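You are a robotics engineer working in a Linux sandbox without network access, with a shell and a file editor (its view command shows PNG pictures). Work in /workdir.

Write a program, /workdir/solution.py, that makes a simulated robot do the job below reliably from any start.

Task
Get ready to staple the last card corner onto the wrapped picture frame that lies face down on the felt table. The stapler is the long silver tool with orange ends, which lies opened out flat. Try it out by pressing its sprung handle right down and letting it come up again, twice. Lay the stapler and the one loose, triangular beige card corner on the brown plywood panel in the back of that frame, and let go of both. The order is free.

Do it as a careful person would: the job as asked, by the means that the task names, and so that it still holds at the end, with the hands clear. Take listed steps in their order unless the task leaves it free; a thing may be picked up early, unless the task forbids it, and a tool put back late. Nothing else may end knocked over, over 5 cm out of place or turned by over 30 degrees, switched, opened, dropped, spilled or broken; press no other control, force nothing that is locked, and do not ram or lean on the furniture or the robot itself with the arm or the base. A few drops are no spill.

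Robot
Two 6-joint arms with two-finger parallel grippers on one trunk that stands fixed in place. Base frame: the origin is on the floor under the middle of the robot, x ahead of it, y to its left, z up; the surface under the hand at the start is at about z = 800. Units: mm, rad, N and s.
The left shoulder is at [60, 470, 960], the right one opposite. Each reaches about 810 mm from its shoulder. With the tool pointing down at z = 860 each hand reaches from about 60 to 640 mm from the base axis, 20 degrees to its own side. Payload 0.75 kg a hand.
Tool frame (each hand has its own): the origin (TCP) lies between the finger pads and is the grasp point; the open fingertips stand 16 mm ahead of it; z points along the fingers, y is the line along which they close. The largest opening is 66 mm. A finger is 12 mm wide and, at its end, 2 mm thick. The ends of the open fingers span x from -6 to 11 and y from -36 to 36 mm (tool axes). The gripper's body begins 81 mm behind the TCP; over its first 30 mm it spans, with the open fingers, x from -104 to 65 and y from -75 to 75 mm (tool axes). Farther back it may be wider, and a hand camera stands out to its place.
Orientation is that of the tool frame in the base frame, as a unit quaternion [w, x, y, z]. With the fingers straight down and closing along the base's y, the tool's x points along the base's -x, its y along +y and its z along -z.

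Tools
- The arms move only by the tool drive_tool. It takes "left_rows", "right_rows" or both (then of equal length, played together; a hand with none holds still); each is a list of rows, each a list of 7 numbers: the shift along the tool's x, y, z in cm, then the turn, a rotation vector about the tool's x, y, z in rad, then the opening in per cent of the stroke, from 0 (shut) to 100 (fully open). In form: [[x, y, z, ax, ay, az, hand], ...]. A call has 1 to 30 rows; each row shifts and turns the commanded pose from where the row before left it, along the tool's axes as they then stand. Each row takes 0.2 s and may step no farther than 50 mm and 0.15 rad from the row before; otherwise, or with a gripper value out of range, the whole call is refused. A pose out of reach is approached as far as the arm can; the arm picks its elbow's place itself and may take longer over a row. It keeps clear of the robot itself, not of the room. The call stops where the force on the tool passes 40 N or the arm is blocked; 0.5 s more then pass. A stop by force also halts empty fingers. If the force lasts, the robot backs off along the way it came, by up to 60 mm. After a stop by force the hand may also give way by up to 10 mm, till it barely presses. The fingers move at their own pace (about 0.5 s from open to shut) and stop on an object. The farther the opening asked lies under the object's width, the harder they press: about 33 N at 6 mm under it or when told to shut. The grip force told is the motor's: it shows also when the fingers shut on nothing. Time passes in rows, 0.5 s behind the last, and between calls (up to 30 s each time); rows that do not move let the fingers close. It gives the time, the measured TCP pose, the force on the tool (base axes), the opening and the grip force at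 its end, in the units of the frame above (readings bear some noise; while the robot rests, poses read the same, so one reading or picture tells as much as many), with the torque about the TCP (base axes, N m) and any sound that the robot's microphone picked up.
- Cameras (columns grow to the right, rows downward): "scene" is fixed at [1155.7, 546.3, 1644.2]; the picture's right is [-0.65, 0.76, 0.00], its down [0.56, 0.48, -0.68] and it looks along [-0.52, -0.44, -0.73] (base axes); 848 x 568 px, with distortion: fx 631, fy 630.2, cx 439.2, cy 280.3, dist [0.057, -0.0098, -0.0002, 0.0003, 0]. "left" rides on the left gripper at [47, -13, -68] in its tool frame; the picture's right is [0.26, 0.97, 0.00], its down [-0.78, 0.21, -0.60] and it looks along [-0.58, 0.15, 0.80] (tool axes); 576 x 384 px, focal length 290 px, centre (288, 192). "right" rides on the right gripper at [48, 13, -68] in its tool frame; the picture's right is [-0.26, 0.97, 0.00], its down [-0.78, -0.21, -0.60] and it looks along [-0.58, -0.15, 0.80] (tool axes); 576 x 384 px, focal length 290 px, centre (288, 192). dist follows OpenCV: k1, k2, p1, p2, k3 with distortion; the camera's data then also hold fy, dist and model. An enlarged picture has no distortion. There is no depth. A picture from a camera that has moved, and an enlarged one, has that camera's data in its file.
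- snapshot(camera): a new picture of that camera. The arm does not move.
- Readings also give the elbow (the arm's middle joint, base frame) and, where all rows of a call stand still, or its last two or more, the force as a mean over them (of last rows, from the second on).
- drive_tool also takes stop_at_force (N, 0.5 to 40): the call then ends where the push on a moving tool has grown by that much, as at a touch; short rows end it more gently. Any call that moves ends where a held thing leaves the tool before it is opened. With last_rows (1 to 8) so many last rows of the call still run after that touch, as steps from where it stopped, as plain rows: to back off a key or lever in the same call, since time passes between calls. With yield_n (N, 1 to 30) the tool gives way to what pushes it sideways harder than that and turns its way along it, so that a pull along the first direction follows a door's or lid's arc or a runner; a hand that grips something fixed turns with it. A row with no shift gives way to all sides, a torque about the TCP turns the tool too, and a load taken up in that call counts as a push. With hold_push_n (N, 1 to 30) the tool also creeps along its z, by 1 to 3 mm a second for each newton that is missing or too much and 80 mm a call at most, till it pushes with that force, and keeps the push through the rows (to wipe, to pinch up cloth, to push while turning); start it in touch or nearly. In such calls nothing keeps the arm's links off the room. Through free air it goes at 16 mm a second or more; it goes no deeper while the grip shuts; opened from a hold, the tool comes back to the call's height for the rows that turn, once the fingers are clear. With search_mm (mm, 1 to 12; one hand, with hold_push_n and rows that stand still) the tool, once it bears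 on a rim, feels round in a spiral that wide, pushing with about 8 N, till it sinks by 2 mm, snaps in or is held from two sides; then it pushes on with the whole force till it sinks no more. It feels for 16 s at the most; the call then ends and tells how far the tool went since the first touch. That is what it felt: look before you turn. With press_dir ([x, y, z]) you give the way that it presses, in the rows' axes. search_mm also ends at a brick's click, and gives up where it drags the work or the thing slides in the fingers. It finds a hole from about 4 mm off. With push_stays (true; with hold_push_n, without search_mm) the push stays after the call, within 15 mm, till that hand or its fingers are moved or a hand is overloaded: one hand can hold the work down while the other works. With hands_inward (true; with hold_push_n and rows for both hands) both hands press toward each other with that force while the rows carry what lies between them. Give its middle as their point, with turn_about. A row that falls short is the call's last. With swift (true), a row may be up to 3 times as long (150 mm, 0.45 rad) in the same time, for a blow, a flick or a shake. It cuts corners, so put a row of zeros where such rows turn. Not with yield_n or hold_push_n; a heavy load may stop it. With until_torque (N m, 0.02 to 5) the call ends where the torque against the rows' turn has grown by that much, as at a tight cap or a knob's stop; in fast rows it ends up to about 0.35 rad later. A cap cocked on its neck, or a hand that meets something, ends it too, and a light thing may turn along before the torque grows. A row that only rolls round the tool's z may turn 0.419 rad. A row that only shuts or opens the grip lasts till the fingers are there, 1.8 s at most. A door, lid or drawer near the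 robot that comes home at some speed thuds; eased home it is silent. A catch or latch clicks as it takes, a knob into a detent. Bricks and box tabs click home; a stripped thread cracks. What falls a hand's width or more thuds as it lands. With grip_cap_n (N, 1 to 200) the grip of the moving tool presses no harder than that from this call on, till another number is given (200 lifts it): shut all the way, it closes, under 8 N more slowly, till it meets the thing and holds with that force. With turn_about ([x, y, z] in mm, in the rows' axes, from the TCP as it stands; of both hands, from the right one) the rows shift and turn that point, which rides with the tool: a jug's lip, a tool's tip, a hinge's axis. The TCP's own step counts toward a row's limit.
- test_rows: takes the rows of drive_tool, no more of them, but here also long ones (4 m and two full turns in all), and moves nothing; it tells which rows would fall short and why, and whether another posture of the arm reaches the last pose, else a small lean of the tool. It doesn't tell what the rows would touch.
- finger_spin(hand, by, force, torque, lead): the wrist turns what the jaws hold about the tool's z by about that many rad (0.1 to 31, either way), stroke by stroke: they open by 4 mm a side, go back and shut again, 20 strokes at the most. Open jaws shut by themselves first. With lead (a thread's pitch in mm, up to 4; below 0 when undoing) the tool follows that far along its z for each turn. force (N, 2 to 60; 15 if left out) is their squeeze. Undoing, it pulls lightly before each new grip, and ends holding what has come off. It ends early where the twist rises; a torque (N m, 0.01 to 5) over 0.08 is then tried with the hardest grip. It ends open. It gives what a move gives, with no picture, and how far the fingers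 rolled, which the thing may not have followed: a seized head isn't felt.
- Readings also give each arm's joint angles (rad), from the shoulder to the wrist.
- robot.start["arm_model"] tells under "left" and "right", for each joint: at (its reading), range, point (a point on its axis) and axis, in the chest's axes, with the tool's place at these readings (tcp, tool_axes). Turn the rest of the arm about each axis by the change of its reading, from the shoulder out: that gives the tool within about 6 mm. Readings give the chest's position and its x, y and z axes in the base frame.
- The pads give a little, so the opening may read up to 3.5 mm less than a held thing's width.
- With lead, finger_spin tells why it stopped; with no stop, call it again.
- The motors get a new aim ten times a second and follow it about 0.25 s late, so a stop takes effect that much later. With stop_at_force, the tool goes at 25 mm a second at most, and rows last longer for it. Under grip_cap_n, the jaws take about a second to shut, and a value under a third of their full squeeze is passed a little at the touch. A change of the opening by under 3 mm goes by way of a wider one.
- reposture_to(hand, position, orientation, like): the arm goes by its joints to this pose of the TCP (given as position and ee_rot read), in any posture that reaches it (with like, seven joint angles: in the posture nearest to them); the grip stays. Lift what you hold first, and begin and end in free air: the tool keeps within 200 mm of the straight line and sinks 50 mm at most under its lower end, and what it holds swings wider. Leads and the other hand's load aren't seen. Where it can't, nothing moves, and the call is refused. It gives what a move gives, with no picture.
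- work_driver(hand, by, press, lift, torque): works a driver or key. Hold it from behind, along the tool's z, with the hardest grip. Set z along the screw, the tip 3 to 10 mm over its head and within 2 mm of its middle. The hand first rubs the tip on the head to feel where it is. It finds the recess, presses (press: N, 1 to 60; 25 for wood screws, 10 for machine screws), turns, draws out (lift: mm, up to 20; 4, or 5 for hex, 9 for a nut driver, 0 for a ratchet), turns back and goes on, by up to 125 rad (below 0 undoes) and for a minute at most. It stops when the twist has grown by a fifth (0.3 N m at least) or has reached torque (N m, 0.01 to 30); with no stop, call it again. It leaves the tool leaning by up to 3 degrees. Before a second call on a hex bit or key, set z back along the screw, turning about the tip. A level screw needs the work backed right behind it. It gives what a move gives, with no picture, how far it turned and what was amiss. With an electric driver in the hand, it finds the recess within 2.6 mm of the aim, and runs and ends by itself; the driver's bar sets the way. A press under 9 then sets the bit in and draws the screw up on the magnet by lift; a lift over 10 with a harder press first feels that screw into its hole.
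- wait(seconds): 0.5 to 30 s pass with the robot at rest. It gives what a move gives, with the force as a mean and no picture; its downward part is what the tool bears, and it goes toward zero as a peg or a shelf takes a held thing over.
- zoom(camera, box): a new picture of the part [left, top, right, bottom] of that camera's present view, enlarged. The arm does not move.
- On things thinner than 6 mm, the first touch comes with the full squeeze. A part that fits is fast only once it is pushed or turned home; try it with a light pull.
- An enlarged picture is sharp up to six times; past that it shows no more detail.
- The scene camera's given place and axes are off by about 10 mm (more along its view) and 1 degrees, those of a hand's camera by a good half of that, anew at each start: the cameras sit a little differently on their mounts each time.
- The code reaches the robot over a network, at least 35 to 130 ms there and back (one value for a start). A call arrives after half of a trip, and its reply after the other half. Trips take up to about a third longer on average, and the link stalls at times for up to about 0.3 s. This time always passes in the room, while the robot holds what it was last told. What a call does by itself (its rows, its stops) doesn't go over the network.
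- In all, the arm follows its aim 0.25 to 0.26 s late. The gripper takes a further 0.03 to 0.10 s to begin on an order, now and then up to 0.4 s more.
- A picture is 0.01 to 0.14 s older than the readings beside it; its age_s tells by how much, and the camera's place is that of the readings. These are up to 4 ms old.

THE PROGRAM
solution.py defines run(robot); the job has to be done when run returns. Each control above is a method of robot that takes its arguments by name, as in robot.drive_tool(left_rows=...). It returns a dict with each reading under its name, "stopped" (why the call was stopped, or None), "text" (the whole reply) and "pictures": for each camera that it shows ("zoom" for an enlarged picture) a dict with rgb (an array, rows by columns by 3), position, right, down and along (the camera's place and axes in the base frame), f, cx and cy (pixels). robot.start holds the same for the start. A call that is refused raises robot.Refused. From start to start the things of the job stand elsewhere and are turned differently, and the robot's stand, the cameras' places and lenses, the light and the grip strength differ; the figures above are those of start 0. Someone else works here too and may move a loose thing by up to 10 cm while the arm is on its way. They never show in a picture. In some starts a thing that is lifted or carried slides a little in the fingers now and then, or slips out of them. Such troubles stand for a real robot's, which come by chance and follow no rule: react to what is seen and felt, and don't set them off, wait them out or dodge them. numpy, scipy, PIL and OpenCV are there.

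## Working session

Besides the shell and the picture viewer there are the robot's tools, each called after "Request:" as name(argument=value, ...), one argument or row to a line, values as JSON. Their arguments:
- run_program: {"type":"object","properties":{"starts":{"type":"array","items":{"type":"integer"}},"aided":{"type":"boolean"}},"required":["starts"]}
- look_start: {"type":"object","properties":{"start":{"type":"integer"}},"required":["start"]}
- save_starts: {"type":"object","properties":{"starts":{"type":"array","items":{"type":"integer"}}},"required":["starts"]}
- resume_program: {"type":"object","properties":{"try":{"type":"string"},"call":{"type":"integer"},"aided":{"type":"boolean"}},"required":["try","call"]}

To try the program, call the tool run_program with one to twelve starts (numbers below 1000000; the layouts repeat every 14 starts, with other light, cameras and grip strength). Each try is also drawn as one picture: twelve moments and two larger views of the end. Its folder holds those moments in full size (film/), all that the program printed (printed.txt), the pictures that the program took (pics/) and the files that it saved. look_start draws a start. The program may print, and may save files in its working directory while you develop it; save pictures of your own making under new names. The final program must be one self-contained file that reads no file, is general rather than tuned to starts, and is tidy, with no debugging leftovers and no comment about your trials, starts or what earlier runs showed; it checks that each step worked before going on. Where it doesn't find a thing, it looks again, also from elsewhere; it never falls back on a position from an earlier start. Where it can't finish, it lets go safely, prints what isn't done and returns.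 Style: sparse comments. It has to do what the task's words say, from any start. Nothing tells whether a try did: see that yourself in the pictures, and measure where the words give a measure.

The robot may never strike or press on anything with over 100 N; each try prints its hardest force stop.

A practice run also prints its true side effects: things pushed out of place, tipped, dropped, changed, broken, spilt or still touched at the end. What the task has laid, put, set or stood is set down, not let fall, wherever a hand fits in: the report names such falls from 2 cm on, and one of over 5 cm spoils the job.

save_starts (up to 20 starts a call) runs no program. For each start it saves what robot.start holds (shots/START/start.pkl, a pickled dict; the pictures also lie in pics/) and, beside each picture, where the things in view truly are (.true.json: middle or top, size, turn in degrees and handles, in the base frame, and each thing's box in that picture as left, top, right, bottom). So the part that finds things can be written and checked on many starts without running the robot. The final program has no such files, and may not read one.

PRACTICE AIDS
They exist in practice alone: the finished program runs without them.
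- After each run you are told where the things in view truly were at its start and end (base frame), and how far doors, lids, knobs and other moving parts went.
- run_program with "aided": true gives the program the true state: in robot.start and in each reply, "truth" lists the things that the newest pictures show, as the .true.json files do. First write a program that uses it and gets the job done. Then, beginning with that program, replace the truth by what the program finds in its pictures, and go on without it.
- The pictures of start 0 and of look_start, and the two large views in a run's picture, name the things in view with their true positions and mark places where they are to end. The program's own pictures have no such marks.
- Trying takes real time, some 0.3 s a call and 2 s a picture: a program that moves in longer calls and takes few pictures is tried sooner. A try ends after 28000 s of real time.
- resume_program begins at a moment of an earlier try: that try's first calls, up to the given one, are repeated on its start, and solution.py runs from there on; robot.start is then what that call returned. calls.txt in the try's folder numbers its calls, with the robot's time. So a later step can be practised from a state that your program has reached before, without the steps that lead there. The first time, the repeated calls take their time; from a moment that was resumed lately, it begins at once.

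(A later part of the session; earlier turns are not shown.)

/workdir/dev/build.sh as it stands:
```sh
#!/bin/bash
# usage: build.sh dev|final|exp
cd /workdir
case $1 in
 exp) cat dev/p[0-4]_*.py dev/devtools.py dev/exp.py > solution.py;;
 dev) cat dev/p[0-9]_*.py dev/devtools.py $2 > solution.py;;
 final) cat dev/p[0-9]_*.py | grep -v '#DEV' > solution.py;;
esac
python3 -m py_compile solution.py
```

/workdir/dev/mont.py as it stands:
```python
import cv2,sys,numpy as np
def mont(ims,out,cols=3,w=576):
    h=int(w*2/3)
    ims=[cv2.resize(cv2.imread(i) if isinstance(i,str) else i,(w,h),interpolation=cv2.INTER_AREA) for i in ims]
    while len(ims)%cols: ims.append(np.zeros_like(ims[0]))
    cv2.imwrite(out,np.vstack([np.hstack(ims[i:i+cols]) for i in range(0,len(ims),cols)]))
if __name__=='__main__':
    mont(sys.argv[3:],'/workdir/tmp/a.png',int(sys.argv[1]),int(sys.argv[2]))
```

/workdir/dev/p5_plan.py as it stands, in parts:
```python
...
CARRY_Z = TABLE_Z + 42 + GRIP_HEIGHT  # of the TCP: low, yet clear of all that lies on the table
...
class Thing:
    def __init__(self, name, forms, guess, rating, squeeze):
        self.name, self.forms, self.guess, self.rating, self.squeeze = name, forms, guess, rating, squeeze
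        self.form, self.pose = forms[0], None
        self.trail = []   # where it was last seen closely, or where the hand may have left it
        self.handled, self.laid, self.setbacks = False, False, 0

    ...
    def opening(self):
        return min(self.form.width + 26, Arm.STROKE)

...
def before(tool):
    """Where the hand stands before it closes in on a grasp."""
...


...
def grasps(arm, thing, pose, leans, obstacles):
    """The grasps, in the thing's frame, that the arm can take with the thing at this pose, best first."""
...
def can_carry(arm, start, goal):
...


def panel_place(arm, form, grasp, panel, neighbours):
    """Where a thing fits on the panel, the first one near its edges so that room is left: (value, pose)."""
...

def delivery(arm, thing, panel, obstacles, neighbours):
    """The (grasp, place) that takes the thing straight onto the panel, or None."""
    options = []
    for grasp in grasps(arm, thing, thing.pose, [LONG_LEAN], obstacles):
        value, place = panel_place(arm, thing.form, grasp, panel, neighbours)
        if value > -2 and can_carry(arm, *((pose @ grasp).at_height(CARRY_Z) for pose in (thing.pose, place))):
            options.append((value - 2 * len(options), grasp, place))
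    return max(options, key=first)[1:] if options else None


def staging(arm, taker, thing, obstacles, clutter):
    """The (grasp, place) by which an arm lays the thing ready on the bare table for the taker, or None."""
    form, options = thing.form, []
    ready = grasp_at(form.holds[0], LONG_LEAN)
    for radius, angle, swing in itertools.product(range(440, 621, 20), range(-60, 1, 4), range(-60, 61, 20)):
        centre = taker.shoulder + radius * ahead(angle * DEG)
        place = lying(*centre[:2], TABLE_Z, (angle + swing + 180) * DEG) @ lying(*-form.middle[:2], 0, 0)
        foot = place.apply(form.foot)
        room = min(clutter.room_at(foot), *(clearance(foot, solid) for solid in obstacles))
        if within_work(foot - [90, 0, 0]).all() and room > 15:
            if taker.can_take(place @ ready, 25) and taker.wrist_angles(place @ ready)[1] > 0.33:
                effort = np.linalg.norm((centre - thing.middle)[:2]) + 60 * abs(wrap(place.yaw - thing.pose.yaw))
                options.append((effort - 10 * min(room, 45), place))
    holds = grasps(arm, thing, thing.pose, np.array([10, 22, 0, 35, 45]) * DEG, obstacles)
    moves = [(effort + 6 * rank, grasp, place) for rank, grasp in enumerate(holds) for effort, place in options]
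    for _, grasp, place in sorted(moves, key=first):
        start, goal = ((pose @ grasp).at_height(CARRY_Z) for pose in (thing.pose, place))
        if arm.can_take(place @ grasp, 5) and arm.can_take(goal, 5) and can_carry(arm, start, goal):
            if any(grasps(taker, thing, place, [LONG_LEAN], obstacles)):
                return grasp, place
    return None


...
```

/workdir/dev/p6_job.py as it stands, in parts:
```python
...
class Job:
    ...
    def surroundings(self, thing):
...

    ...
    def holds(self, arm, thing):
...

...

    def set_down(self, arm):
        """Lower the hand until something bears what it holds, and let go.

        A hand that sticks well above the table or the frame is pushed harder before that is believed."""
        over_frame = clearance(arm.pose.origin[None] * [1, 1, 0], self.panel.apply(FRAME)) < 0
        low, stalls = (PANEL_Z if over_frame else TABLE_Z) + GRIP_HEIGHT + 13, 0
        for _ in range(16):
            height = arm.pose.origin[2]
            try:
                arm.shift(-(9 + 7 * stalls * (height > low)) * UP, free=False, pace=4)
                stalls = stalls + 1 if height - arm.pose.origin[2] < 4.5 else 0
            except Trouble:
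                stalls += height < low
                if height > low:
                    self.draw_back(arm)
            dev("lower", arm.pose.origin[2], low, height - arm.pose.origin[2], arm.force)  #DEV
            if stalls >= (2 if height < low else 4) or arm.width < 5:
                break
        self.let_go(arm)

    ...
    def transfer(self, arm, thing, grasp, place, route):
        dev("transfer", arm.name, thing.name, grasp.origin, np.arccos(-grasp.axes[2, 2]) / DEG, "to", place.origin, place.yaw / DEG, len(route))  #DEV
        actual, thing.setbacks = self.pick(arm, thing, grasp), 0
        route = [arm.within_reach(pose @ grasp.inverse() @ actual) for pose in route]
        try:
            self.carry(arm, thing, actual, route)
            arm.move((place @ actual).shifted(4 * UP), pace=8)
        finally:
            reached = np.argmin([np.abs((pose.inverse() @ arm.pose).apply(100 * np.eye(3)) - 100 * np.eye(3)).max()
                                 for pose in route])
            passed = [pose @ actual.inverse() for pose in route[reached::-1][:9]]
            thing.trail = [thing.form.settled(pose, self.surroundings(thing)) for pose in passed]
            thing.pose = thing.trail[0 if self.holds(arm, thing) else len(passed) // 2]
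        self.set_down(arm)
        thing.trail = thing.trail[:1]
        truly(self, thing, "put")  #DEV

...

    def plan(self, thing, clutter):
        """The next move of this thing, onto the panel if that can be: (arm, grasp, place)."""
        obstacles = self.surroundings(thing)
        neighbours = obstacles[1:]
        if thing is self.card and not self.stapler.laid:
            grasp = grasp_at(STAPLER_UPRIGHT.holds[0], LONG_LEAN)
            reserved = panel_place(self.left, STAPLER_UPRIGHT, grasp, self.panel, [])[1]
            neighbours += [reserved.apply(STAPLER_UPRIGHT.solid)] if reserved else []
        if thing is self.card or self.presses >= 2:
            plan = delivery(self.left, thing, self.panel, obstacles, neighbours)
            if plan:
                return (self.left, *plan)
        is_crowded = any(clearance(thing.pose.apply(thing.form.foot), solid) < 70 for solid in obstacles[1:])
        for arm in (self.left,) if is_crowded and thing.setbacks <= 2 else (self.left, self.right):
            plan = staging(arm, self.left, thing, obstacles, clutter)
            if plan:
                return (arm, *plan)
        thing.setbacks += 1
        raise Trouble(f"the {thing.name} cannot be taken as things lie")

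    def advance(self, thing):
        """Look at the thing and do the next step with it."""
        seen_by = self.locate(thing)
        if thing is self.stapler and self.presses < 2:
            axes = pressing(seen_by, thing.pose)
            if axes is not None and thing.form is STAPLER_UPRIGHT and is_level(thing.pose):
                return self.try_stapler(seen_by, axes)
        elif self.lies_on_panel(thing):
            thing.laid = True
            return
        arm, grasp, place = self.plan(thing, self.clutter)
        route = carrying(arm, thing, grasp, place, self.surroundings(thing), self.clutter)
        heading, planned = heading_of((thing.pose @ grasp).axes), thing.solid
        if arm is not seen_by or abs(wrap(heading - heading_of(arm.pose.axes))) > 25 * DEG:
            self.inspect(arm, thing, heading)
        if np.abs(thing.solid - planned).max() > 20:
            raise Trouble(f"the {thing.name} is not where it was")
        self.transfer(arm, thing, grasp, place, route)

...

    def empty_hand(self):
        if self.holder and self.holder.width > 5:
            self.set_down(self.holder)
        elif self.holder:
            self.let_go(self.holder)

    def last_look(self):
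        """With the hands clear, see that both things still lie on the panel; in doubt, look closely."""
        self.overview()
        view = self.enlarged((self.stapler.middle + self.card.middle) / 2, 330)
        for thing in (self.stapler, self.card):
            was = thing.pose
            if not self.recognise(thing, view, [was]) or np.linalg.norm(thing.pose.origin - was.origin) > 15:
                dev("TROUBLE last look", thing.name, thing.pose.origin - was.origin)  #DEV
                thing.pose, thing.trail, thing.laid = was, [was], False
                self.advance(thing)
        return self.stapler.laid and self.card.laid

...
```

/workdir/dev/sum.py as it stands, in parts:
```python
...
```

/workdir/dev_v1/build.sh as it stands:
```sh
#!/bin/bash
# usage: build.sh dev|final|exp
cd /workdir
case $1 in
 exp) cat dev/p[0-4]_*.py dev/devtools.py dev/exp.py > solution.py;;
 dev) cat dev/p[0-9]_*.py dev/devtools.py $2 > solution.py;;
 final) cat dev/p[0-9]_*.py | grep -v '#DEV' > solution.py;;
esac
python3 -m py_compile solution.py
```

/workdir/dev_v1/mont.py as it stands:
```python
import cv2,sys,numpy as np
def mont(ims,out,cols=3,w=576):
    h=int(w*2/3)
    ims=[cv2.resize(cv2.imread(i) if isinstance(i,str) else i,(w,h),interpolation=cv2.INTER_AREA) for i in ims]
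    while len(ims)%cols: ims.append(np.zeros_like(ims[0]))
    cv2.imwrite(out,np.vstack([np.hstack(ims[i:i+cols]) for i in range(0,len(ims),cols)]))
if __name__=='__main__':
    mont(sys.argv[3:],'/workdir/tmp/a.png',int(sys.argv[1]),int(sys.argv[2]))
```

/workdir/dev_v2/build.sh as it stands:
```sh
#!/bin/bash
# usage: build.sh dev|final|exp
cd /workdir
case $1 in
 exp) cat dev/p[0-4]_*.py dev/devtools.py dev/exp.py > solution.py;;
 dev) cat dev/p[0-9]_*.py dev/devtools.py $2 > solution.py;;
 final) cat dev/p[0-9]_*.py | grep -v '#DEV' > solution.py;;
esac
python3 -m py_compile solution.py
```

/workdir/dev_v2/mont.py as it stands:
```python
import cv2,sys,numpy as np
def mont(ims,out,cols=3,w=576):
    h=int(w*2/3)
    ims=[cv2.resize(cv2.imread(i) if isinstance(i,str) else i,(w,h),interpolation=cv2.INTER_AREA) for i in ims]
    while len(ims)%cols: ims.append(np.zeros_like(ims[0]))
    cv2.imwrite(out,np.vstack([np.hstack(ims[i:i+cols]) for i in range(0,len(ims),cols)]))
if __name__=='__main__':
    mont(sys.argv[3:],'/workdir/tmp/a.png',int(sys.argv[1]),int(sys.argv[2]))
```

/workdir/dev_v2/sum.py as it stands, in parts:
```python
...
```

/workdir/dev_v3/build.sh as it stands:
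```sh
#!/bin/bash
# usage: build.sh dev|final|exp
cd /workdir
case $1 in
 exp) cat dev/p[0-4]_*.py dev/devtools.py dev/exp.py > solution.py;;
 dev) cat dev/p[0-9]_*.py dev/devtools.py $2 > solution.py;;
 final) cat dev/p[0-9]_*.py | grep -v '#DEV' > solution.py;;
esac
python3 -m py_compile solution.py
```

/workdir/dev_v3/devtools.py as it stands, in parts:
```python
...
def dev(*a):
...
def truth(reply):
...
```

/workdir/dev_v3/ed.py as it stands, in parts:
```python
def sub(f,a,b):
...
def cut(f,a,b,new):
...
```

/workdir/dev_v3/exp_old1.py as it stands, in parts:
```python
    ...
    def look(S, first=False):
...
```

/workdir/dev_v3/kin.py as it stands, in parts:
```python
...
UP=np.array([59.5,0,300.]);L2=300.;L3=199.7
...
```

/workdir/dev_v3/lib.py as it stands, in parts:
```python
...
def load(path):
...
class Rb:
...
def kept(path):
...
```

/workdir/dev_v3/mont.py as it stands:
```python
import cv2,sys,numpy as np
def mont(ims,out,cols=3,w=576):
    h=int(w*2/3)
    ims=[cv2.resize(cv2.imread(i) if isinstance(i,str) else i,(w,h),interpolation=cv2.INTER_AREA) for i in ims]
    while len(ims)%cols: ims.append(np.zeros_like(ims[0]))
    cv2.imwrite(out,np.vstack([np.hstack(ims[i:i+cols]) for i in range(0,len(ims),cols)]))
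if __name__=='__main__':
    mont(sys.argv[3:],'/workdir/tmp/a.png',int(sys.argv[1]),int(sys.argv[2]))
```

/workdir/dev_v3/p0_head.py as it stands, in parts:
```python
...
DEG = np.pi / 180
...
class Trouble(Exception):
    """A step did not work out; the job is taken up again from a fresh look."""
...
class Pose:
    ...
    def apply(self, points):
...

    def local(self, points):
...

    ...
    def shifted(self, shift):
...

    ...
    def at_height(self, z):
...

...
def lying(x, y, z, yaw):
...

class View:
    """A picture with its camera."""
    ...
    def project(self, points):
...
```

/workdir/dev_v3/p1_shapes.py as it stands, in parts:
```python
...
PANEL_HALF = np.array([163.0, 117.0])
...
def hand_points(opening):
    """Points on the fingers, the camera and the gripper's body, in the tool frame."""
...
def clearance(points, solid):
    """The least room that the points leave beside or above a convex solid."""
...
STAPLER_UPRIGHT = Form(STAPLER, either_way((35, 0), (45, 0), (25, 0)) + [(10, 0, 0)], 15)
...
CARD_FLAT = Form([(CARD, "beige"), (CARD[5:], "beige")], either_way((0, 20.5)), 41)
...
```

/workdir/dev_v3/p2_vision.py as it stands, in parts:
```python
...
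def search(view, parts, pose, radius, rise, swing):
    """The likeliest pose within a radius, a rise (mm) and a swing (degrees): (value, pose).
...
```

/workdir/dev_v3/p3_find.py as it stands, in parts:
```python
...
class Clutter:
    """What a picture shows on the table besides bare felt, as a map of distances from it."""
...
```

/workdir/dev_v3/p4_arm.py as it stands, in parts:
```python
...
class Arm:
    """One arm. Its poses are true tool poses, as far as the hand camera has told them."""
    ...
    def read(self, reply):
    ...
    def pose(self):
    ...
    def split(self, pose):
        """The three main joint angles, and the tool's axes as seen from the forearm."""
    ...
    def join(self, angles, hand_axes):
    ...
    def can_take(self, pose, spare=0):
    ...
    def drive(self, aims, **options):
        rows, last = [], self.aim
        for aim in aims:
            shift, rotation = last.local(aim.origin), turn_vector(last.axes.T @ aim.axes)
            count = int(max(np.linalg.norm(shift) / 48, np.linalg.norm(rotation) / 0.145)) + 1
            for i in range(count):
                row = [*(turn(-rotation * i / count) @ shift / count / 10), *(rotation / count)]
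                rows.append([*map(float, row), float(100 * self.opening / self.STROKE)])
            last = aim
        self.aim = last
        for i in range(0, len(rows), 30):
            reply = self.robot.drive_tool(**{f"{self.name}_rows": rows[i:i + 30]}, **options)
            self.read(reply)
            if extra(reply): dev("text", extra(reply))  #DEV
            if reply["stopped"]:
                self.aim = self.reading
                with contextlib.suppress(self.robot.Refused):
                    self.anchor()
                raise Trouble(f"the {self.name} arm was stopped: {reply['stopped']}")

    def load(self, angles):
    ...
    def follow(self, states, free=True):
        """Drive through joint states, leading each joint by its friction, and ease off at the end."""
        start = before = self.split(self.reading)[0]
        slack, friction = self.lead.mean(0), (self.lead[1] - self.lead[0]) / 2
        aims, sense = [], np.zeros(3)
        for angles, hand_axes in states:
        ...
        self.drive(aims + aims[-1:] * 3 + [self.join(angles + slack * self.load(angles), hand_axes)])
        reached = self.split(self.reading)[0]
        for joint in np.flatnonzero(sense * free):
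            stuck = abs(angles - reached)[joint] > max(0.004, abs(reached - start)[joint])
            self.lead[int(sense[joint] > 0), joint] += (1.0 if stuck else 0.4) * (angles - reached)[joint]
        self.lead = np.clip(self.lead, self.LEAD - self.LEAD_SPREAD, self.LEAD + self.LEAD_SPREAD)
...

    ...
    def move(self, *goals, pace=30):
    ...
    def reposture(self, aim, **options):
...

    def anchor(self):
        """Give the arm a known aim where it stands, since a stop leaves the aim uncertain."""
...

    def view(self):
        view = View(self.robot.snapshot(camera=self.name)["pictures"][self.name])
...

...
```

```bash
cd /workdir; python3 dev/sum.py 022 | grep -v '^  ' ; grep -v recognise runs/022_start115/dev.txt | sed -n '/inspect left card/,$p' | cut -c1-120 | head -64
```

```text
022_start108 press 8.4 8.6 edge 420.28 -1.59 z [] ls ls ls ls ls lc
022_start109 press 10.4 10.1 edge 419.78 -15.52 z [] ls lc
022_start110 press 7.6 7.8 edge 427.61 -12.17 z [] ls lc lc
022_start111 press 7.7 7.8 edge 378.69 -12.83 z [] ls ls lc
022_start112 press 8.2 8.2 edge 393.97 -18.28 z [] ls ls lc
022_start113 press 8.7 8.9 edge 456.09 -8.04 z [] ls lc
022_start114 press 7.5 7.6 edge 362.99 3.15 z [] ls ls lc
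022_start115 press 10.4 10.2 edge 18.87 19.38 z [] ls lc lc lc lc lc lc lc lc lc
022_start116 press 10.3 9.9 edge -10.08 -4.9 z [] ls lc
022_start117 press 11.6 11.6 edge 452.29 -21.26 z [] ls ls lc
022_start118 press 9.4 9.4 edge 433.72 -17.88 z [] ls ls lc lc
022_start119 press 7.6 7.4 edge 458.7 -13.78 z [] ls ls ls lc
inspect left card corner [308. 28.8 803. ] -54.78 0.0
over edge 446.54
transfer left card corner [ 0. 20.5 21.5] 10.0 to [327.9 26.7 800. ] 60.0 29
follow [ 1. -1. 1.] [0.1 0.8 1.7] [-0. -0. 0.7]
confirm card corner 0.88 1.0 [ 0.5 0.4 -1.3]
follow [ 1. 1. -1.] [ 1.4 -0.9 -0.3] [-1. 0.4 -0.7]
follow [0. 1. 1.] [2.5 0.7 5.6] [ 0. -0.6 1.7]
down [-0. -0.4 1.5] [ 4.7 -7.2 -0.2]
gripped card corner 38.7 [-0.3 0.3 1. ]
in hand 0.98 0.43 38.7
follow [ 0. -1. -1.] [ 0.7 -2.7 2.5] [-0.4 -0.2 -0.7]
follow [ 1. 1. -1.] [-0.8 -2. -1.6] [-0.7 1.6 -1.3]
follow [0. 1. 1.] [-0.9 4.9 -3.9] [-0.3 1.3 1.5]
follow [ 0. 1. -1.] [-0.4 10.5 -3.8] [-0.2 0.7 4.4]
lower 823.06 834.5 4.7 [-2.2 2.4 1.1]
follow [ 0. 1. -1.] [ 0.9 12.5 0.4] [-0.1 -0.3 6.5]
lower 820.47 834.5 2.59 [-5.7 10.2 2. ]
follow [ 0. 1. -1.] [-0.3 13.8 4. ] [ 0.6 -0.4 8.3]
lower 819.47 834.5 1.0 [-0.7 0.6 5.4]
follow [ 0. -1. -1.] [ -1. 9.2 -10.1] [-0.2 1.9 1.9]
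follow [ 0. -1. -1.] [ 0.5 -0.9 4.9] [-0.2 -0.7 1. ]
follow [ 1. 1. -1.] [-2.2 -8.1 7.9] [ 0.6 1.7 -1.8]
inspect left card corner [351. 15.4 802.1] 60.04 0.0
follow [ 1. 1. -1.] [ 0.9 -4. 17.2] [ 0.6 -0.8 2.9]
inspect left card corner [351.5 15. 802.4] 59.95 0.0
over edge 427.99
follow [ 1. -1. 1.] [-0.7 0.1 -0.1] [-0.1 0.5 0.1]
inspect left card corner [352.1 15.2 802.1] 59.92 0.0
transfer left card corner [ 0. 20.5 21.5] 39.0 to [742.9 270.1 826. ] 151.78 28
follow [1. 1. 1.] [4.2 3.6 6.4] [ 0.3 -1.5 2.5]
confirm card corner 0.82 0.95 [ 2.4 0.4 -1. ]
follow [-1. 1. -1.] [ 3.9 3.4 -8.5] [-3.7 1.8 -1.6]
follow [ 1. 1. -1.] [-2.3 5.2 -6.6] [-0.4 2.7 0.1]
follow [0. 1. 1.] [-1. -1.1 -1.7] [-0.3 1.9 -1.8]
down [-0.6 1.8 -1.9] [-3.1 4.1 -1.4]
follow [-1. 0. -1.] [ 0.7 -0.6 3.4] [ 0.8 -0.3 0.1]
gripped card corner 39.0 [ 1.1 -1.5 0.8]
in hand 0.98 0.96 39.0
text ['stopped in row 7 (left hand): the held thing left the tool; the commanded pose is now the measured one']
anchor [ 0. 0.7 -0.6] []
TROUBLE the left arm was stopped: stopped in row 7 (left hand): the held thing left the tool; the commanded pose is now 
follow [ 0. 1. -1.] [-0.1 16.6 2.6] [ 0.7 -1. 9.3]
lower 861.4 834.5 -0.85 [-9.5 9.2 5.7]
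follow [ 0. 1. -1.] [-3.7 24.3 7.1] [ 2.5 -2.2 15.7]
lower 861.04 834.5 0.37 [ 0.8 1.6 11.2]
follow [ 0. 1. -1.] [-7.4 41. 4.9] [ 5.8 -3. 24.5]
lower 861.4 834.5 -0.37 [-2.1 7.4 16.2]
follow [ 0. 1. -1.] [-9.8 47.6 9.4] [ 8.1 -4.7 30.6]
lower 860.24 834.5 1.16 [-1.7 8.3 19.6]
text ["left hand out of reach, approached as far as the arm can: row 1 (row 1: the arm can't take that pose from this po
follow [ 0. -1. -1.] [-11.9 33.7 -76.5] [-0.6 4.2 1.4]
follow [-1. 1. -1.] [ -3.6 43.9 -82.5] [-2. 0.9 -0.8]
inspect left card corner [379.2 -4.2 801.2] 51.33 0.0
follow [ 1. -1. 1.] [ -8.7 30. -79.4] [-2.3 4.1 -8. ]
inspect left card corner [378.9 -3.4 802.3] 51.46 0.0
over edge 410.34
follow [-1. 1. -1.] [ -5. 46.1 -101.6] [-3.2 2.4 -5. ]
inspect left card corner [379.8 -3.9 802.2] 51.34 0.0
transfer left card corner [ 0. 20.5 21.5] 39.0 to [742.9 270.1 826. ] 151.78 28
follow [ 1. 1. -1.] [ -8.3 16.1 -70.7] [-1.1 1.4 -7.1]
confirm card corner 0.81 0.93 [ 1.4 -0.4 -1.5]
follow [-1. 1. -1.] [ -2.9 13.6 -60.5] [-1.8 -0.6 -5.5]
follow [ 1. -1. 1.] [ -3.9 3.7 -65.1] [ -3.5 1.2 -11.8]
follow [-1. 1. -1.] [ -4.4 1.6 -57.7] [ -2.9 0.8 -10.8]
```

View /workdir/runs/022_start115/film.png

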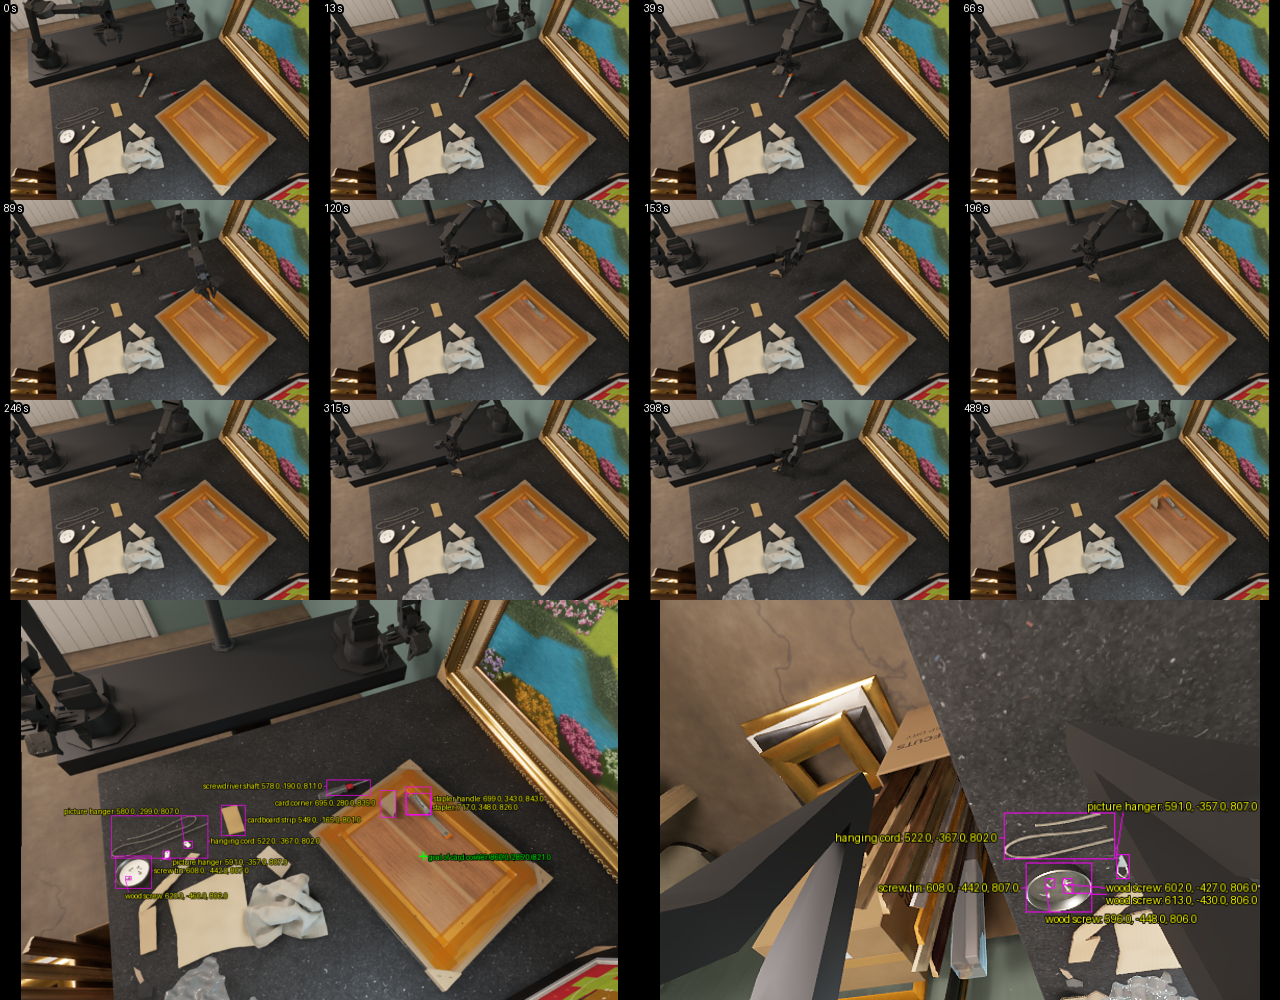

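```bash
cd /workdir && grep -h "^text" runs/022_start115/dev.txt | cut -c1-700; echo; grep -c "out of reach" runs/0[12]*/dev.txt | grep -v ':0'; grep -h "^text" runs/0[12]*/dev.txt | sed 's/[0-9.]\+/N/g' | cut -c1-160 | sort | uniq -c | sort -rn | head; grep -v recognise runs/022_start115/dev.txt | grep -n '' | sed -n '/gripped card corner 39.0/,$p' | grep -v follow | cut -c1-110 | tail -42 | head -24; python3 - <<'E'
import glob,re,numpy as np
E=[]
for f in glob.glob('/workdir/runs/02[02]_*/dev.txt'):
    if '115' in f: continue
    L=[l for l in open(f) if not l.startswith('recog')]
    for a,b in zip(L,L[1:]):
        if a.startswith('follow') and not b.startswith('lower'):
            m=re.findall(r'\[(.*?)\]',a); E.append([*map(float,m[1].split()),*map(float,m[2].split())])
E=np.abs(E);print(len(E));print(np.percentile(E,[50,90,99,100],axis=0).round(1))
E
```

```text
text ['stopped in row 7 (left hand): the held thing left the tool; the commanded pose is now the measured one']
text ["left hand out of reach, approached as far as the arm can: row 1 (row 1: the arm can't take that pose from this posture; short by 0.0 mm and 0.052 rad)"]
text ["left hand out of reach, approached as far as the arm can: row 1 (row 1: the arm can't take that pose from this posture; short by 0.0 mm and 0.087 rad)"]

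runs/022_start115/dev.txt:2
     20 text ['stopped in row N (left hand): the held thing left the tool; the commanded pose is now the measured one']
      5 text ['stopped in row N (left hand): the force on the tool passed its limit at N N (the readings are from after the stop); the commanded pose is now the measure
      5 text ["stopped in row N (left hand): the force on the tool changed by as much as was asked; the commanded pose now lies on the row's line, as far along as the t
      2 text ["left hand out of reach, approached as far as the arm can: row N (row N: the arm can't take that pose from this posture; short by N mm and N rad)"]
196:inspect left card corner [337.2 29.4 801.8] 53.98 0.0
197:transfer left card corner [ 0. 20.5 21.5] 39.0 to [742.9 270.1 826. ] 151.78 29
199:confirm card corner 0.82 0.93 [ 1.6 -0.8 -1.1]
206:down [-3.6 -4.3 -2.9] [-8.1 6.1 2.2]
208:TROUBLE the fingers did not get down beside the card corner
211:inspect left card corner [327.9 35.4 802. ] 54.61 0.0
212:over edge 446.64
214:inspect left card corner [328.8 35.7 801.9] 54.82 0.0
215:transfer left card corner [ 0. 20.5 21.5] 39.0 to [742.9 270.1 826. ] 151.78 29
217:confirm card corner 0.84 0.93 [ 1.8 -0.2 -1.4]
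224:down [-2.9 -2.2 -2.1] [-9.2 7.3 2.4]
226:gripped card corner 45.3 [-6.7 5.5 -3.3]
227:in hand 1.0 0.88 45.3
230:in hand 0.93 2.12 38.2
242:lower 842.52 855.5 0.37 [23.8 -7.7 9.5]
244:lower 842.71 855.5 -0.2 [22.1 -7.5 9.4]
245:text ["left hand out of reach, approached as far as the arm can: row 1 (row 1: the arm can't take that pos
249:inspect left card corner [692.2 284.8 825.9] 153.3 0.0
251:inspect left card corner [696.9 283.9 823.7] 152.84 0.0
252:over edge 18.26
253:TROUBLE the card corner cannot be taken as things lie
256:inspect left card corner [695.8 283.9 823.2] 152.57 0.0
257:over edge 19.18
258:TROUBLE the card corner cannot be taken as things lie
932
[[ 0.9  2.7  3.8  0.6  0.7  1.3]
 [ 2.5  7.5 10.1  1.6  1.6  3.6]
 [ 6.5 14.5 20.1  2.5  3.   6.5]
 [15.2 20.4 33.   4.1 11.4  9.4]]
```

```bash
cd /workdir && grep -n reposture runs/022_start115/calls.txt; sed -n '72,92p' runs/022_start115/calls.txt | tr '\n' ';'; ls runs/022_start115/film
```

```text
1:1 2.0 s reposture_to
2:2 3.3 s reposture_to
7:7 11.0 s reposture_to
88:88 166.6 s reposture_to
233:233 488.9 s reposture_to
72 135.1 s drive_tool;73 139.9 s drive_tool;74 139.9 s snapshot;75 143.1 s drive_tool;76 143.2 s snapshot;77 149.3 s drive_tool;78 149.4 s snapshot;79 153.1 s drive_tool;80 153.1 s snapshot;81 155.6 s drive_tool;82 157.2 s drive_tool;83 159.4 s drive_tool;84 160.9 s drive_tool;85 163.7 s drive_tool;86 163.8 s snapshot;87 165.8 s drive_tool;88 166.6 s reposture_to;89 168.6 s drive_tool;90 171.1 s drive_tool;91 173.6 s drive_tool;92 176.6 s drive_tool;00_0s.png
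01_13s.png
02_39s.png
03_66s.png
04_89s.png
05_120s.png
06_153s.png
07_196s.png
08_246s.png
09_315s.png
10_398s.png
11_489s.png
```

```bash
cd /workdir && cat > tmp/probe.py <<'E'

def run(robot):
    r = robot.snapshot(camera="left")
    t = truth(robot.snapshot(camera="scene"))
    print(robot.start["left_position"], robot.start["left_grip_width"], robot.start["left_gripper_force"], {k: t["card corner"][k] for k in ("centre", "yaw", "tilt")})
    v = View(robot.snapshot(camera="scene")["pictures"]["scene"])
    u = v.project(np.array(robot.start["left_position"]) - [0, 0, 20])
    robot.zoom(camera="scene", box=[float(x) for x in (*(u - [75, 50]), *(u + [75, 50]))])
    r = robot.wait(seconds=1)
    print(r["left_grip_width"], r["left_gripper_force"])
E
dev/build.sh dev tmp/probe.py
```

```text
(no output)
```

Request:
resume_program(
  try="022_start115",
  call=88,
  aided=true,
)

```text
start 115: the program ran to its end; ended at 169 s after 5 calls; force stops 0; side effects: corner is still touched; picture: runs/023_start115/film.png
truly, at the start (base frame, mm): stapler handle middle [408.0, 92.0, 822.0], turned to -0.0 degrees (shut 0.0, open 8.0); stapler middle [422.0, 80.0, 805.0], turned 137.0 degrees; frame back top [860.0, 285.0, 821.0], turned -73.0 degrees; card corner middle [312.0, 29.0, 813.0], turned 170.0 degrees; stapler base middle [491.0, 14.0, 802.0], turned to 0.0 degrees (shut 170.0, open 0.0); screwdriver shaft middle [578.0, 190.0, 811.0], turned 3.0 degrees; screwdriver middle [579.0, 136.0, 812.0], turned 3.0 degrees; cardboard strip middle [549.0, -165.0, 801.0], turned -90.0 degrees; picture hanger middle [580.0, -299.0, 807.0], turned 30.0 degrees
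truly, at the end (base frame, mm): stapler handle middle [712.0, 334.0, 843.0], turned to -0.0 degrees (shut 0.0, open 8.0); stapler middle [730.0, 339.0, 826.0], turned -164.0 degrees; frame back top [860.0, 285.0, 821.0], turned -73.0 degrees; card corner middle [346.0, 3.0, 830.0], turned -85.0 degrees; screwdriver middle [579.0, 136.0, 812.0], turned 3.0 degrees; cardboard strip middle [549.0, -165.0, 801.0], turned -90.0 degrees; screwdriver shaft middle [578.0, 190.0, 811.0], turned 3.0 degrees; hanging cord middle [522.0, -367.0, 802.0]; wood screw middle [596.0, -448.0, 806.0], turned 25.0 degrees; wood screw middle [602.0, -427.0, 806.0], turned -50.0 degrees; screw tin middle [608.0, -442.0, 807.0], turned -90.0 degrees; picture hanger middle [591.0, -357.0, 807.0], turned -15.0 degrees; wood screw middle [613.0, -430.0, 806.0], turned 102.0 degrees; wood screw middle [620.0, -460.0, 806.0], turned -179.0 degrees; picture hanger middle [580.0, -299.0, 807.0], turned 30.0 degrees; cardboard strip middle [720.0, -93.0, 801.0], turned -90.0 degrees
truly, parts that move: stapler handle turns from 0 (shut) to 8 (open) degrees: -0 at the start, -0 to 8 on the way, -0 at the end; stapler base turns from 170 (shut) to 0 (open) degrees: 0 at the start, 0 to 0.5 on the way, 0.3 at the end
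[345.4, 23.2, 865.2] 16.1 0.1 {'centre': [342.0, 3.0, 830.0], 'yaw': -92.0, 'tilt': 62}
9.3 6.3
```

```bash
cd /workdir && ls runs/023_start115/pics/*.png | tail -5; python3 dev/mont.py 2 576 $(ls runs/023_start115/pics/*left.png | tail -1) $(ls runs/023_start115/pics/*zoom*.png | tail -1)
```

```text
runs/023_start115/pics/113_left.png
runs/023_start115/pics/114_scene.png
runs/023_start115/pics/115_scene.png
runs/023_start115/pics/116_zoom.png
```

View /workdir/tmp/a.png

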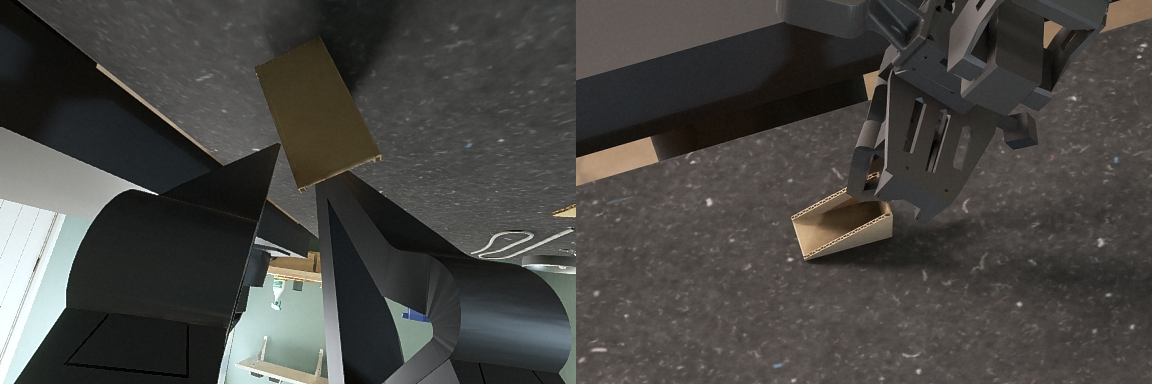

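```bash
cd /workdir && cat > tmp/e.py <<'E'
exec(open('/workdir/dev/ed.py').read())
sub(4,'''            if reply["stopped"]:
                self.aim = self.reading
                with contextlib.suppress(self.robot.Refused):
                    self.anchor()
                raise Trouble(f"the {self.name} arm was stopped: {reply['stopped']}")
''','''            if reply["stopped"] or f"{self.name} hand out of reach" in reply["text"]:
                self.break_off(reply["stopped"] or "it fell short")
''')
sub(4,'''        reached = self.split(self.reading)[0]
        for joint in''','''        reached = self.split(self.reading)[0]
        if free and np.abs(angles - reached).max() > 0.055:
            self.break_off("it ended far from its aim")
        for joint in''')
cut(4,'''    def anchor(self):''','''    def view(self):''','''    def break_off(self, why):
        """Give up a move. That leaves the arm's aim uncertain, so it gets a known one where it stands."""
        angles, hand_axes = self.split(self.reading)
        self.aim = self.reading
        with contextlib.suppress(self.robot.Refused):
            self.reposture(self.join(angles + self.lead.mean(0) * self.load(angles), hand_axes), like=self.posture)
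        raise Trouble(f"the {self.name} arm's move was broken off ({why})")

''')
E
python3 tmp/e.py; cat dev/ed.py; grep -n "anchor\|holder" dev/*.py; grep -n "def view" -B3 -A2 dev/p4_arm.py; cat > tmp/t5.py <<'E'
exec(open('/workdir/dev/lib.py').read())
J=Job(Rb(0)); L=J.left
v,d=kept(sorted(glob.glob('runs/022_start115/v*look.pkl'))[-1])
J.panel=d['panel']; J.card.pose=d['pose']; J.stapler.pose=lying(754,356,824,-167*DEG)
for g in (grasp_at(h,LONG_LEAN) for h in CARD_FLAT.holds):
    t=J.card.pose@g
    print([L.can_take(p,2) for p in (t,before(t),t.shifted(42*UP))],[round(float(clearance(t.apply(hand_points(o)),J.stapler.solid)),1) for o in (66,56,50)])
print(list(grasps(L,J.card,J.card.pose,[LONG_LEAN],J.surroundings(J.card))))
J.stapler.pose=lying(767,349,824,-164*DEG)
print(list(grasps(L,J.card,J.card.pose,[LONG_LEAN],J.surroundings(J.card))))
E
python3 tmp/t5.py; grep "inspect left stapler" runs/022_start115/dev.txt | tail -1
```

```text
def sub(f,a,b):
    f=F[f]; s=open(f).read(); assert a in s,(f,a); open(f,'w').write(s.replace(a,b))
def cut(f,a,b,new):
    f=F[f]; s=open(f).read(); i=s.index(a); j=s.index(b,i) if b else len(s); open(f,'w').write(s[:i]+new+s[j:])
import glob
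F=dict(enumerate(sorted(glob.glob('/workdir/dev/p[0-9]_*.py')))); F['dev']='/workdir/dev/devtools.py'
dev/fitdims.py:35:        mask=cv2.morphologyEx(mask.astype(np.uint8),cv2.MORPH_OPEN,np.ones((2,2)),anchor=(0,0)) if 0 else cv2.medianBlur(mask.astype(np.uint8),3)
dev/p6_job.py:15:        self.parked, self.holder, self.presses = set(), None, 0
dev/p6_job.py:251:        self.holder = arm
dev/p6_job.py:308:        self.holder = None
dev/p6_job.py:383:        if self.holder and self.holder.width > 5:
dev/p6_job.py:384:            self.set_down(self.holder)
dev/p6_job.py:385:        elif self.holder:
dev/p6_job.py:386:            self.let_go(self.holder)
216-            self.reposture(self.join(angles + self.lead.mean(0) * self.load(angles), hand_axes), like=self.posture)
217-        raise Trouble(f"the {self.name} arm's move was broken off ({why})")
218-
219:    def view(self):
220-        view = View(self.robot.snapshot(camera=self.name)["pictures"][self.name])
221-        view.pose = self.pose @ self.mount
[np.True_, np.True_, np.True_] [4.8, 4.8, 4.8]
[np.False_, np.False_, np.False_] [29.7, 33.5, 35.8]
[<__main__.Pose object at 0x7efff404a030>]
[]
inspect left stapler [763.9 349.5 825.4] -164.63 0.0
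```

```bash
cd /workdir && cat > tmp/t6.py <<'E'
exec(open('/workdir/dev/lib.py').read())
import re
for f in sorted(glob.glob('runs/02[02]_*/dev.txt')):
    T=open(f).read()
    num=lambda s:[float(x) for x in s.split()]
    m=re.search(r'panel found \[(.*?)\] (\S+)',T); P=lying(*num(m[1]),float(m[2])*DEG)
    out=[f[5:17],P.origin.round()]
    for name,form in (('stapler',STAPLER_UPRIGHT),('card corner',CARD_FLAT)):
        a=re.findall(r'transfer left %s .*? to \[(.*?)\] (\S+)'%name,T)[-1]; b=re.findall(r'inspect left %s \[(.*?)\] (\S+)'%name,T)[-1]
        A,B=(lying(*num(x[0]),float(x[1])*DEG) for x in (a,b))
        mg=lambda p:(PANEL_HALF-np.abs(P.local(p.apply(form.foot))[:,:2])).min(0).round()
        out+=[name[:4],round(A.yaw/DEG),mg(A),mg(B),(B.origin-A.origin).round()]
    print(*out)
E
python3 tmp/t6.py;  grep -v recognise runs/022_start114/dev.txt | tail -22 | cut -c1-100
```

```text
020_start100 [863. 274. 826.] stap -169 [11. 10.] [11. 17.] [ 3. -8. -1.] card 151 [16. 60.] [ 9. 62.] [-6. -4.  1.]
020_start101 [855. 281. 823.] stap -163 [11. 12.] [10. 16.] [-0. -4. -0.] card 152 [22. 71.] [19. 74.] [-2. -3. -1.]
020_start102 [859. 280. 822.] stap -163 [11. 13.] [13. 18.] [ 4. -5. -1.] card -13 [ 4. 75.] [ 0. 78.] [-3. -4. -0.]
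020_start103 [853. 331. 822.] stap -165 [23. 23.] [24. 25.] [ 1. -2. -0.] card 150 [24. 87.] [24. 87.] [ 1.  4. -1.]
020_start104 [856. 278. 823.] stap -164 [11. 10.] [12. 15.] [ 2. -4. -1.] card 151 [22. 68.] [23. 73.] [ 3. -4. -0.]
020_start105 [858. 282. 822.] stap -163 [11. 10.] [12. 10.] [ 1. -0. -0.] card 152 [22. 65.] [21. 66.] [-1. -1.  2.]
020_start106 [856. 280. 821.] stap -163 [11. 13.] [12. 21.] [ 4. -8. -0.] card -18 [ 6. 80.] [ 4. 89.] [ 0. -9.  3.]
020_start107 [860. 287. 825.] stap -163 [11. 12.] [ 1. 22.] [ -5. -15.  -1.] card 152 [19. 68.] [ 78. -24.] [ 29. 115.  -1.]
022_start108 [857. 280. 824.] stap -163 [11. 13.] [14. 18.] [ 4. -4. -1.] card -18 [ 6. 80.] [ 2. 82.] [-4. -3. -0.]
022_start109 [855. 281. 822.] stap -163 [11. 13.] [13. 17.] [ 3. -5. -1.] card 152 [22. 71.] [16. 66.] [-6.  2.  2.]
022_start110 [865. 279. 822.] stap -168 [11. 10.] [10. 12.] [-0. -2. -1.] card 152 [13. 62.] [12. 64.] [ 1. -2. -0.]
022_start111 [861. 272. 820.] stap -164 [11. 11.] [-4. 19.] [-13. -10.  -0.] card 151 [13. 69.] [13. 78.] [ 3. -9. -0.]
022_start112 [865. 283. 821.] stap -163 [11. 13.] [12. 14.] [ 2. -2. -1.] card 152 [13. 62.] [18. 61.] [ 6.  2. -1.]
022_start113 [858. 283. 823.] stap -163 [11. 12.] [ 6. 16.] [-4. -4. -0.] card -23 [ 8. 76.] [ 8. 79.] [ 1. -3. -1.]
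022_start114 [863. 281. 822.] stap -163 [11. 10.] [ 8. 13.] [-2. -4. -1.] card -23 [ 3. 71.] [-3. 71.] [-5. -2. -0.]
022_start115 [856. 283. 826.] stap -163 [11. 13.] [ 9. 13.] [-1. -3. -1.] card 152 [22. 71.] [-19.  44.] [-47.  14.  -3.]
022_start116 [858. 283. 824.] stap -163 [11. 13.] [10. 14.] [-0. -1. -1.] card -23 [ 6. 74.] [ 5. 78.] [ 0. -4. -1.]
022_start117 [853. 329. 822.] stap -165 [11. 11.] [14. 18.] [ 6. -7. -0.] card 150 [24. 83.] [21. 79.] [-2.  2.  2.]
022_start118 [855. 274. 823.] stap -164 [11. 12.] [11. 19.] [ 2. -6. -1.] card 151 [19. 75.] [18. 80.] [ 1. -5. -0.]
022_start119 [857. 279. 824.] stap -164 [11. 13.] [11. 18.] [ 1. -5. -0.] card 152 [19. 71.] [14. 71.] [-5. -1.  1.]
transfer left card corner [ 0. 20.5 21.5] 39.0 to [731.2 257.5 822.3] -23.25 20
follow [1. 1. 1.] [ 2.4 -5.5 -2.4] [-2.2 1.6 -4.2]
confirm card corner 0.86 0.99 [ 1.4 2. -2.5]
follow [-1. 1. -1.] [-0.8 1.9 2.6] [ 0.2 -0.6 1.4]
follow [0. 1. 1.] [-0.8 3.3 -1.9] [-0.5 0.3 0.9]
down [ 0.3 -0.7 1.1] [-1.3 0.2 0.5]
gripped card corner 39.0 [ 1.4 -0.8 2. ]
in hand 1.0 0.68 39.0
follow [ 0. -1. -1.] [-0.5 -4.9 2.4] [ 0.6 0.2 -1.7]
follow [ 1. 1. -1.] [-3.5 -2.2 10. ] [1.8 1.4 0.8]
in hand 0.91 1.2 39.0
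follow [ 1. 1. -1.] [-0.2 -1.1 -3.2] [-1.3 0.4 -2.5]
follow [0. 1. 1.] [-0.2 1.6 -8. ] [-2.5 1.5 -3.1]
follow [ 0. 1. -1.] [ -1. 14.9 -14.3] [-0. 0.7 5.4]
lower 843.6 855.5 2.63 [18.3 -4.5 2.3]
follow [ 0. 1. -1.] [ 0.3 19.1 -12.9] [ 1.3 -0.4 9.4]
lower 843.21 855.5 0.39 [ 9.6 -2.3 2.6]
follow [ 0. -1. -1.] [-0.9 0.2 1.4] [-0.1 1.2 0.2]
follow [ 0. -1. -1.] [-0.1 -4.9 7.9] [ 0.8 0.5 -0.5]
follow [-1. -1. 1.] [0.1 0.3 3.3] [ 0.5 -1. 1.1]
inspect left card corner [726.5 255.1 821.9] -21.64 0.0
over edge 3.15
```

```bash
cd /workdir && cat > tmp/e.py <<'E'
exec(open('/workdir/dev/ed.py').read())
sub(5,"self.handled, self.laid, self.setbacks = False, False, 0","self.handled = self.staged = self.laid = False\n        self.setbacks, self.finger_room = 0, 13")
sub(5,"min(self.form.width + 26, Arm.STROKE)","min(self.form.width + 2 * self.finger_room, Arm.STROKE)")
cut(5,"def delivery(","def staging(",'''def delivery(arm, thing, panel, obstacles, neighbours, least_margin):
    """The (arm, grasp, place) that takes the thing straight onto the panel, or None."""
    options = []
    for grasp in grasps(arm, thing, thing.pose, [LONG_LEAN], obstacles):
        value, place = panel_place(arm, thing.form, grasp, panel, neighbours)
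        if value > least_margin and can_carry(arm, *((p @ grasp).at_height(CARRY_Z) for p in (thing.pose, place))):
            options.append((value - 2 * len(options), arm, grasp, place))
    return max(options, key=first)[1:] if options else None


''')
sub(5,'"""The (grasp, place) by which an arm lays the thing ready on the bare table for the taker, or None."""','"""The (arm, grasp, place) that lays the thing ready on the bare table for the taker, or None."""')
sub(5,"                return grasp, place\n","                return arm, grasp, place\n")
cut(6,"    def plan(","    def advance(",'''    def plan(self, thing):
        """The next move of this thing, onto the panel if that can be: (arm, grasp, place)."""
        left, obstacles = self.left, self.surroundings(thing)
        neighbours = obstacles[1:]
        is_crowded = any(clearance(thing.pose.apply(thing.form.foot), solid) < 70 for solid in neighbours)
        if thing is self.card and not self.stapler.laid:
            grasp = grasp_at(STAPLER_UPRIGHT.holds[0], LONG_LEAN)
            reserved = panel_place(left, STAPLER_UPRIGHT, grasp, self.panel, [])[1]
            neighbours += [reserved.apply(STAPLER_UPRIGHT.solid)] if reserved else []

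        def deliver(least_margin):
            is_ready = thing is self.card or self.presses >= 2
            return is_ready and delivery(left, thing, self.panel, obstacles, neighbours, least_margin)

        def stage(arm):
            thing.staged = True
            return staging(arm, left, thing, obstacles, self.clutter)

        is_patient = is_crowded and thing.setbacks <= 2
        for thing.finger_room in (13,) if is_patient else (13, 7):
            plan = (deliver(-2 if thing.staged else 7) or stage(left) or deliver(-2)
                    or not is_patient and stage(self.right))
            if plan:
                return plan
        thing.setbacks += 1
        raise Trouble(f"the {thing.name} cannot be taken as things lie")

''')
sub(6,"self.plan(thing, self.clutter)","self.plan(thing)")
sub(6,"self.parked, self.holder, self.presses","self.parked, self.held, self.presses")
sub(6,"        self.holder = arm\n","        self.held = arm, thing\n")
sub(6,"        self.holder = None\n","        self.held = None\n")
sub(6,"    def set_down(self, arm):","    def set_down(self, arm, thing):")
sub(6,'''            height = arm.pose.origin[2]
            try:''','''            height = arm.pose.origin[2]
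            if stalls >= (2 if height < low else 4) or arm.width < 0.6 * thing.form.width:
                break
            try:''')
sub(6,'''            if stalls >= (2 if height < low else 4) or arm.width < 5:
                break
''','')
sub(6,"        self.set_down(arm)\n","        self.set_down(arm, thing)\n")
cut(6,"    def empty_hand(","    def last_look(",'''    def empty_hand(self):
        if self.held:
            self.set_down(*self.held)

''')
E
python3 tmp/e.py; cat dev/cover.py; cat >> tmp/t5.py <<'E'
J.stapler.pose=lying(763.9,349.5,825.4,-164.6*DEG); J.stapler.laid=True; J.presses=2
J.clutter=Clutter(View(Rb(0).start['pictures']['scene']),[])
J.card.setbacks=3
a,g,p=J.plan(J.card); print(a.name,J.card.finger_room,p.origin,p.yaw/DEG)
E
python3 tmp/t5.py | tail -1
```

```text
from lib import *
from multiprocessing import Pool
cv2.setNumThreads(1)
def dev(*a): pass
def setup(k):
    r=Rb(k); job=Job(r)
    T={}
    for f in glob.glob(f'../shots/{k}/pics/*.true.json'):
        t=json.load(open(f)); T.update({x['name']:x for x in (t if isinstance(t,list) else t['things'])})
    job.panel=lying(*T['frame back']['top'],17*DEG)
    c=T['card corner']; yaw=wrap((c['yaw']+135)*DEG)
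    job.card.pose=lying(*(c['centre']+rot_z(yaw)@[0,-3,-13]),yaw)
    job.stapler.pose=lying(*T['stapler handle']['pivot'][:2],800,T['stapler']['yaw']*DEG)
    job.sd=lying(*T['screwdriver']['centre'][:2],800,0).apply(box([0,42,13],[26,175,26]))
    d=[x for x in sorted(glob.glob('../runs/0*')) if int(x.split('start')[1])%14==k and len(glob.glob(x+'/pics/*scene.png'))>1]
    v=load([x for x in sorted(glob.glob(d[-1]+'/pics/*scene.png')) if '/000_' not in x][0])
    job.clutter=Clutter(v,[job.stapler.solid,job.card.solid])
    return job
def one(k):
    try: job=setup(k)
    except KeyError as e: return []
    rng=np.random.default_rng(k+100); thing=getattr(job,sys.argv[1]); other=job.card if thing is job.stapler else job.stapler
    P=thing.pose; O=other.pose; out=[]
    while len(out)<int(sys.argv[2]):
        thing.pose=P; other.pose=O
        thing.pose=P.turned(rot_z(rng.uniform(-35,35)*DEG),thing.middle).shifted(rng.uniform(50,100)*ahead(rng.uniform(0,7)))
        foot=thing.pose.apply(thing.form.foot)
        if foot[:,0].min()<235 or min(clearance(foot,s) for s in (job.sd,*job.surroundings(thing)))<5: continue
        start=thing.pose; log=''; job.presses=0; thing.setbacks=3
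        if thing is job.card: job.presses=2; other.laid=True; other.pose=lying(768,job.panel.origin[1]+72,821,-163*DEG)
        for _ in range(6):
            left, right = (np.linalg.norm((thing.middle - arm.shoulder)[:2]) for arm in (job.left, job.right))
            a = job.left if left < max(720, right) else job.right
            if left>660 and not a.vantage(thing.solid,a.outward(thing.middle)): log+='V'; break
            if job.presses<2 and pressing(a,thing.pose) is not None: job.presses=2; log+='p'
            try: arm,g,place=job.plan(thing,job.clutter)
            except Trouble:
                if other.pose is O: other.pose=lying(740,job.panel.origin[1]-10,821,152*DEG); log+='c'; continue
                log+='X'; break
            thing.pose=place
            if place.origin[2]>810: log+='D'; break
            log+=arm.name[0]+('!' if g.origin[0]==10 else '')+('^' if g.axes[2,2]>-.72 else '')
        out.append((k,log,start.origin[:2].round(),round(start.yaw/DEG)))
    return out
res=sum(Pool(2).map(one,range(14),1),[])
import collections; print(collections.Counter(r[1] for r in res))
print([f'{r[0]} {r[1]} {r[2]} {r[3]}' for r in res if r[1][-1]!='D'][:30])
[]Traceback (most recent call last):
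  File "/workdir/tmp/t5.py", line 14, in <module>
    a,g,p=J.plan(J.card); print(a.name,J.card.finger_room,p.origin,p.yaw/DEG)
          ~~~~~~^^^^^^^^
  File "<string>", line 1304, in plan
Trouble: the card corner cannot be taken as things lie
```

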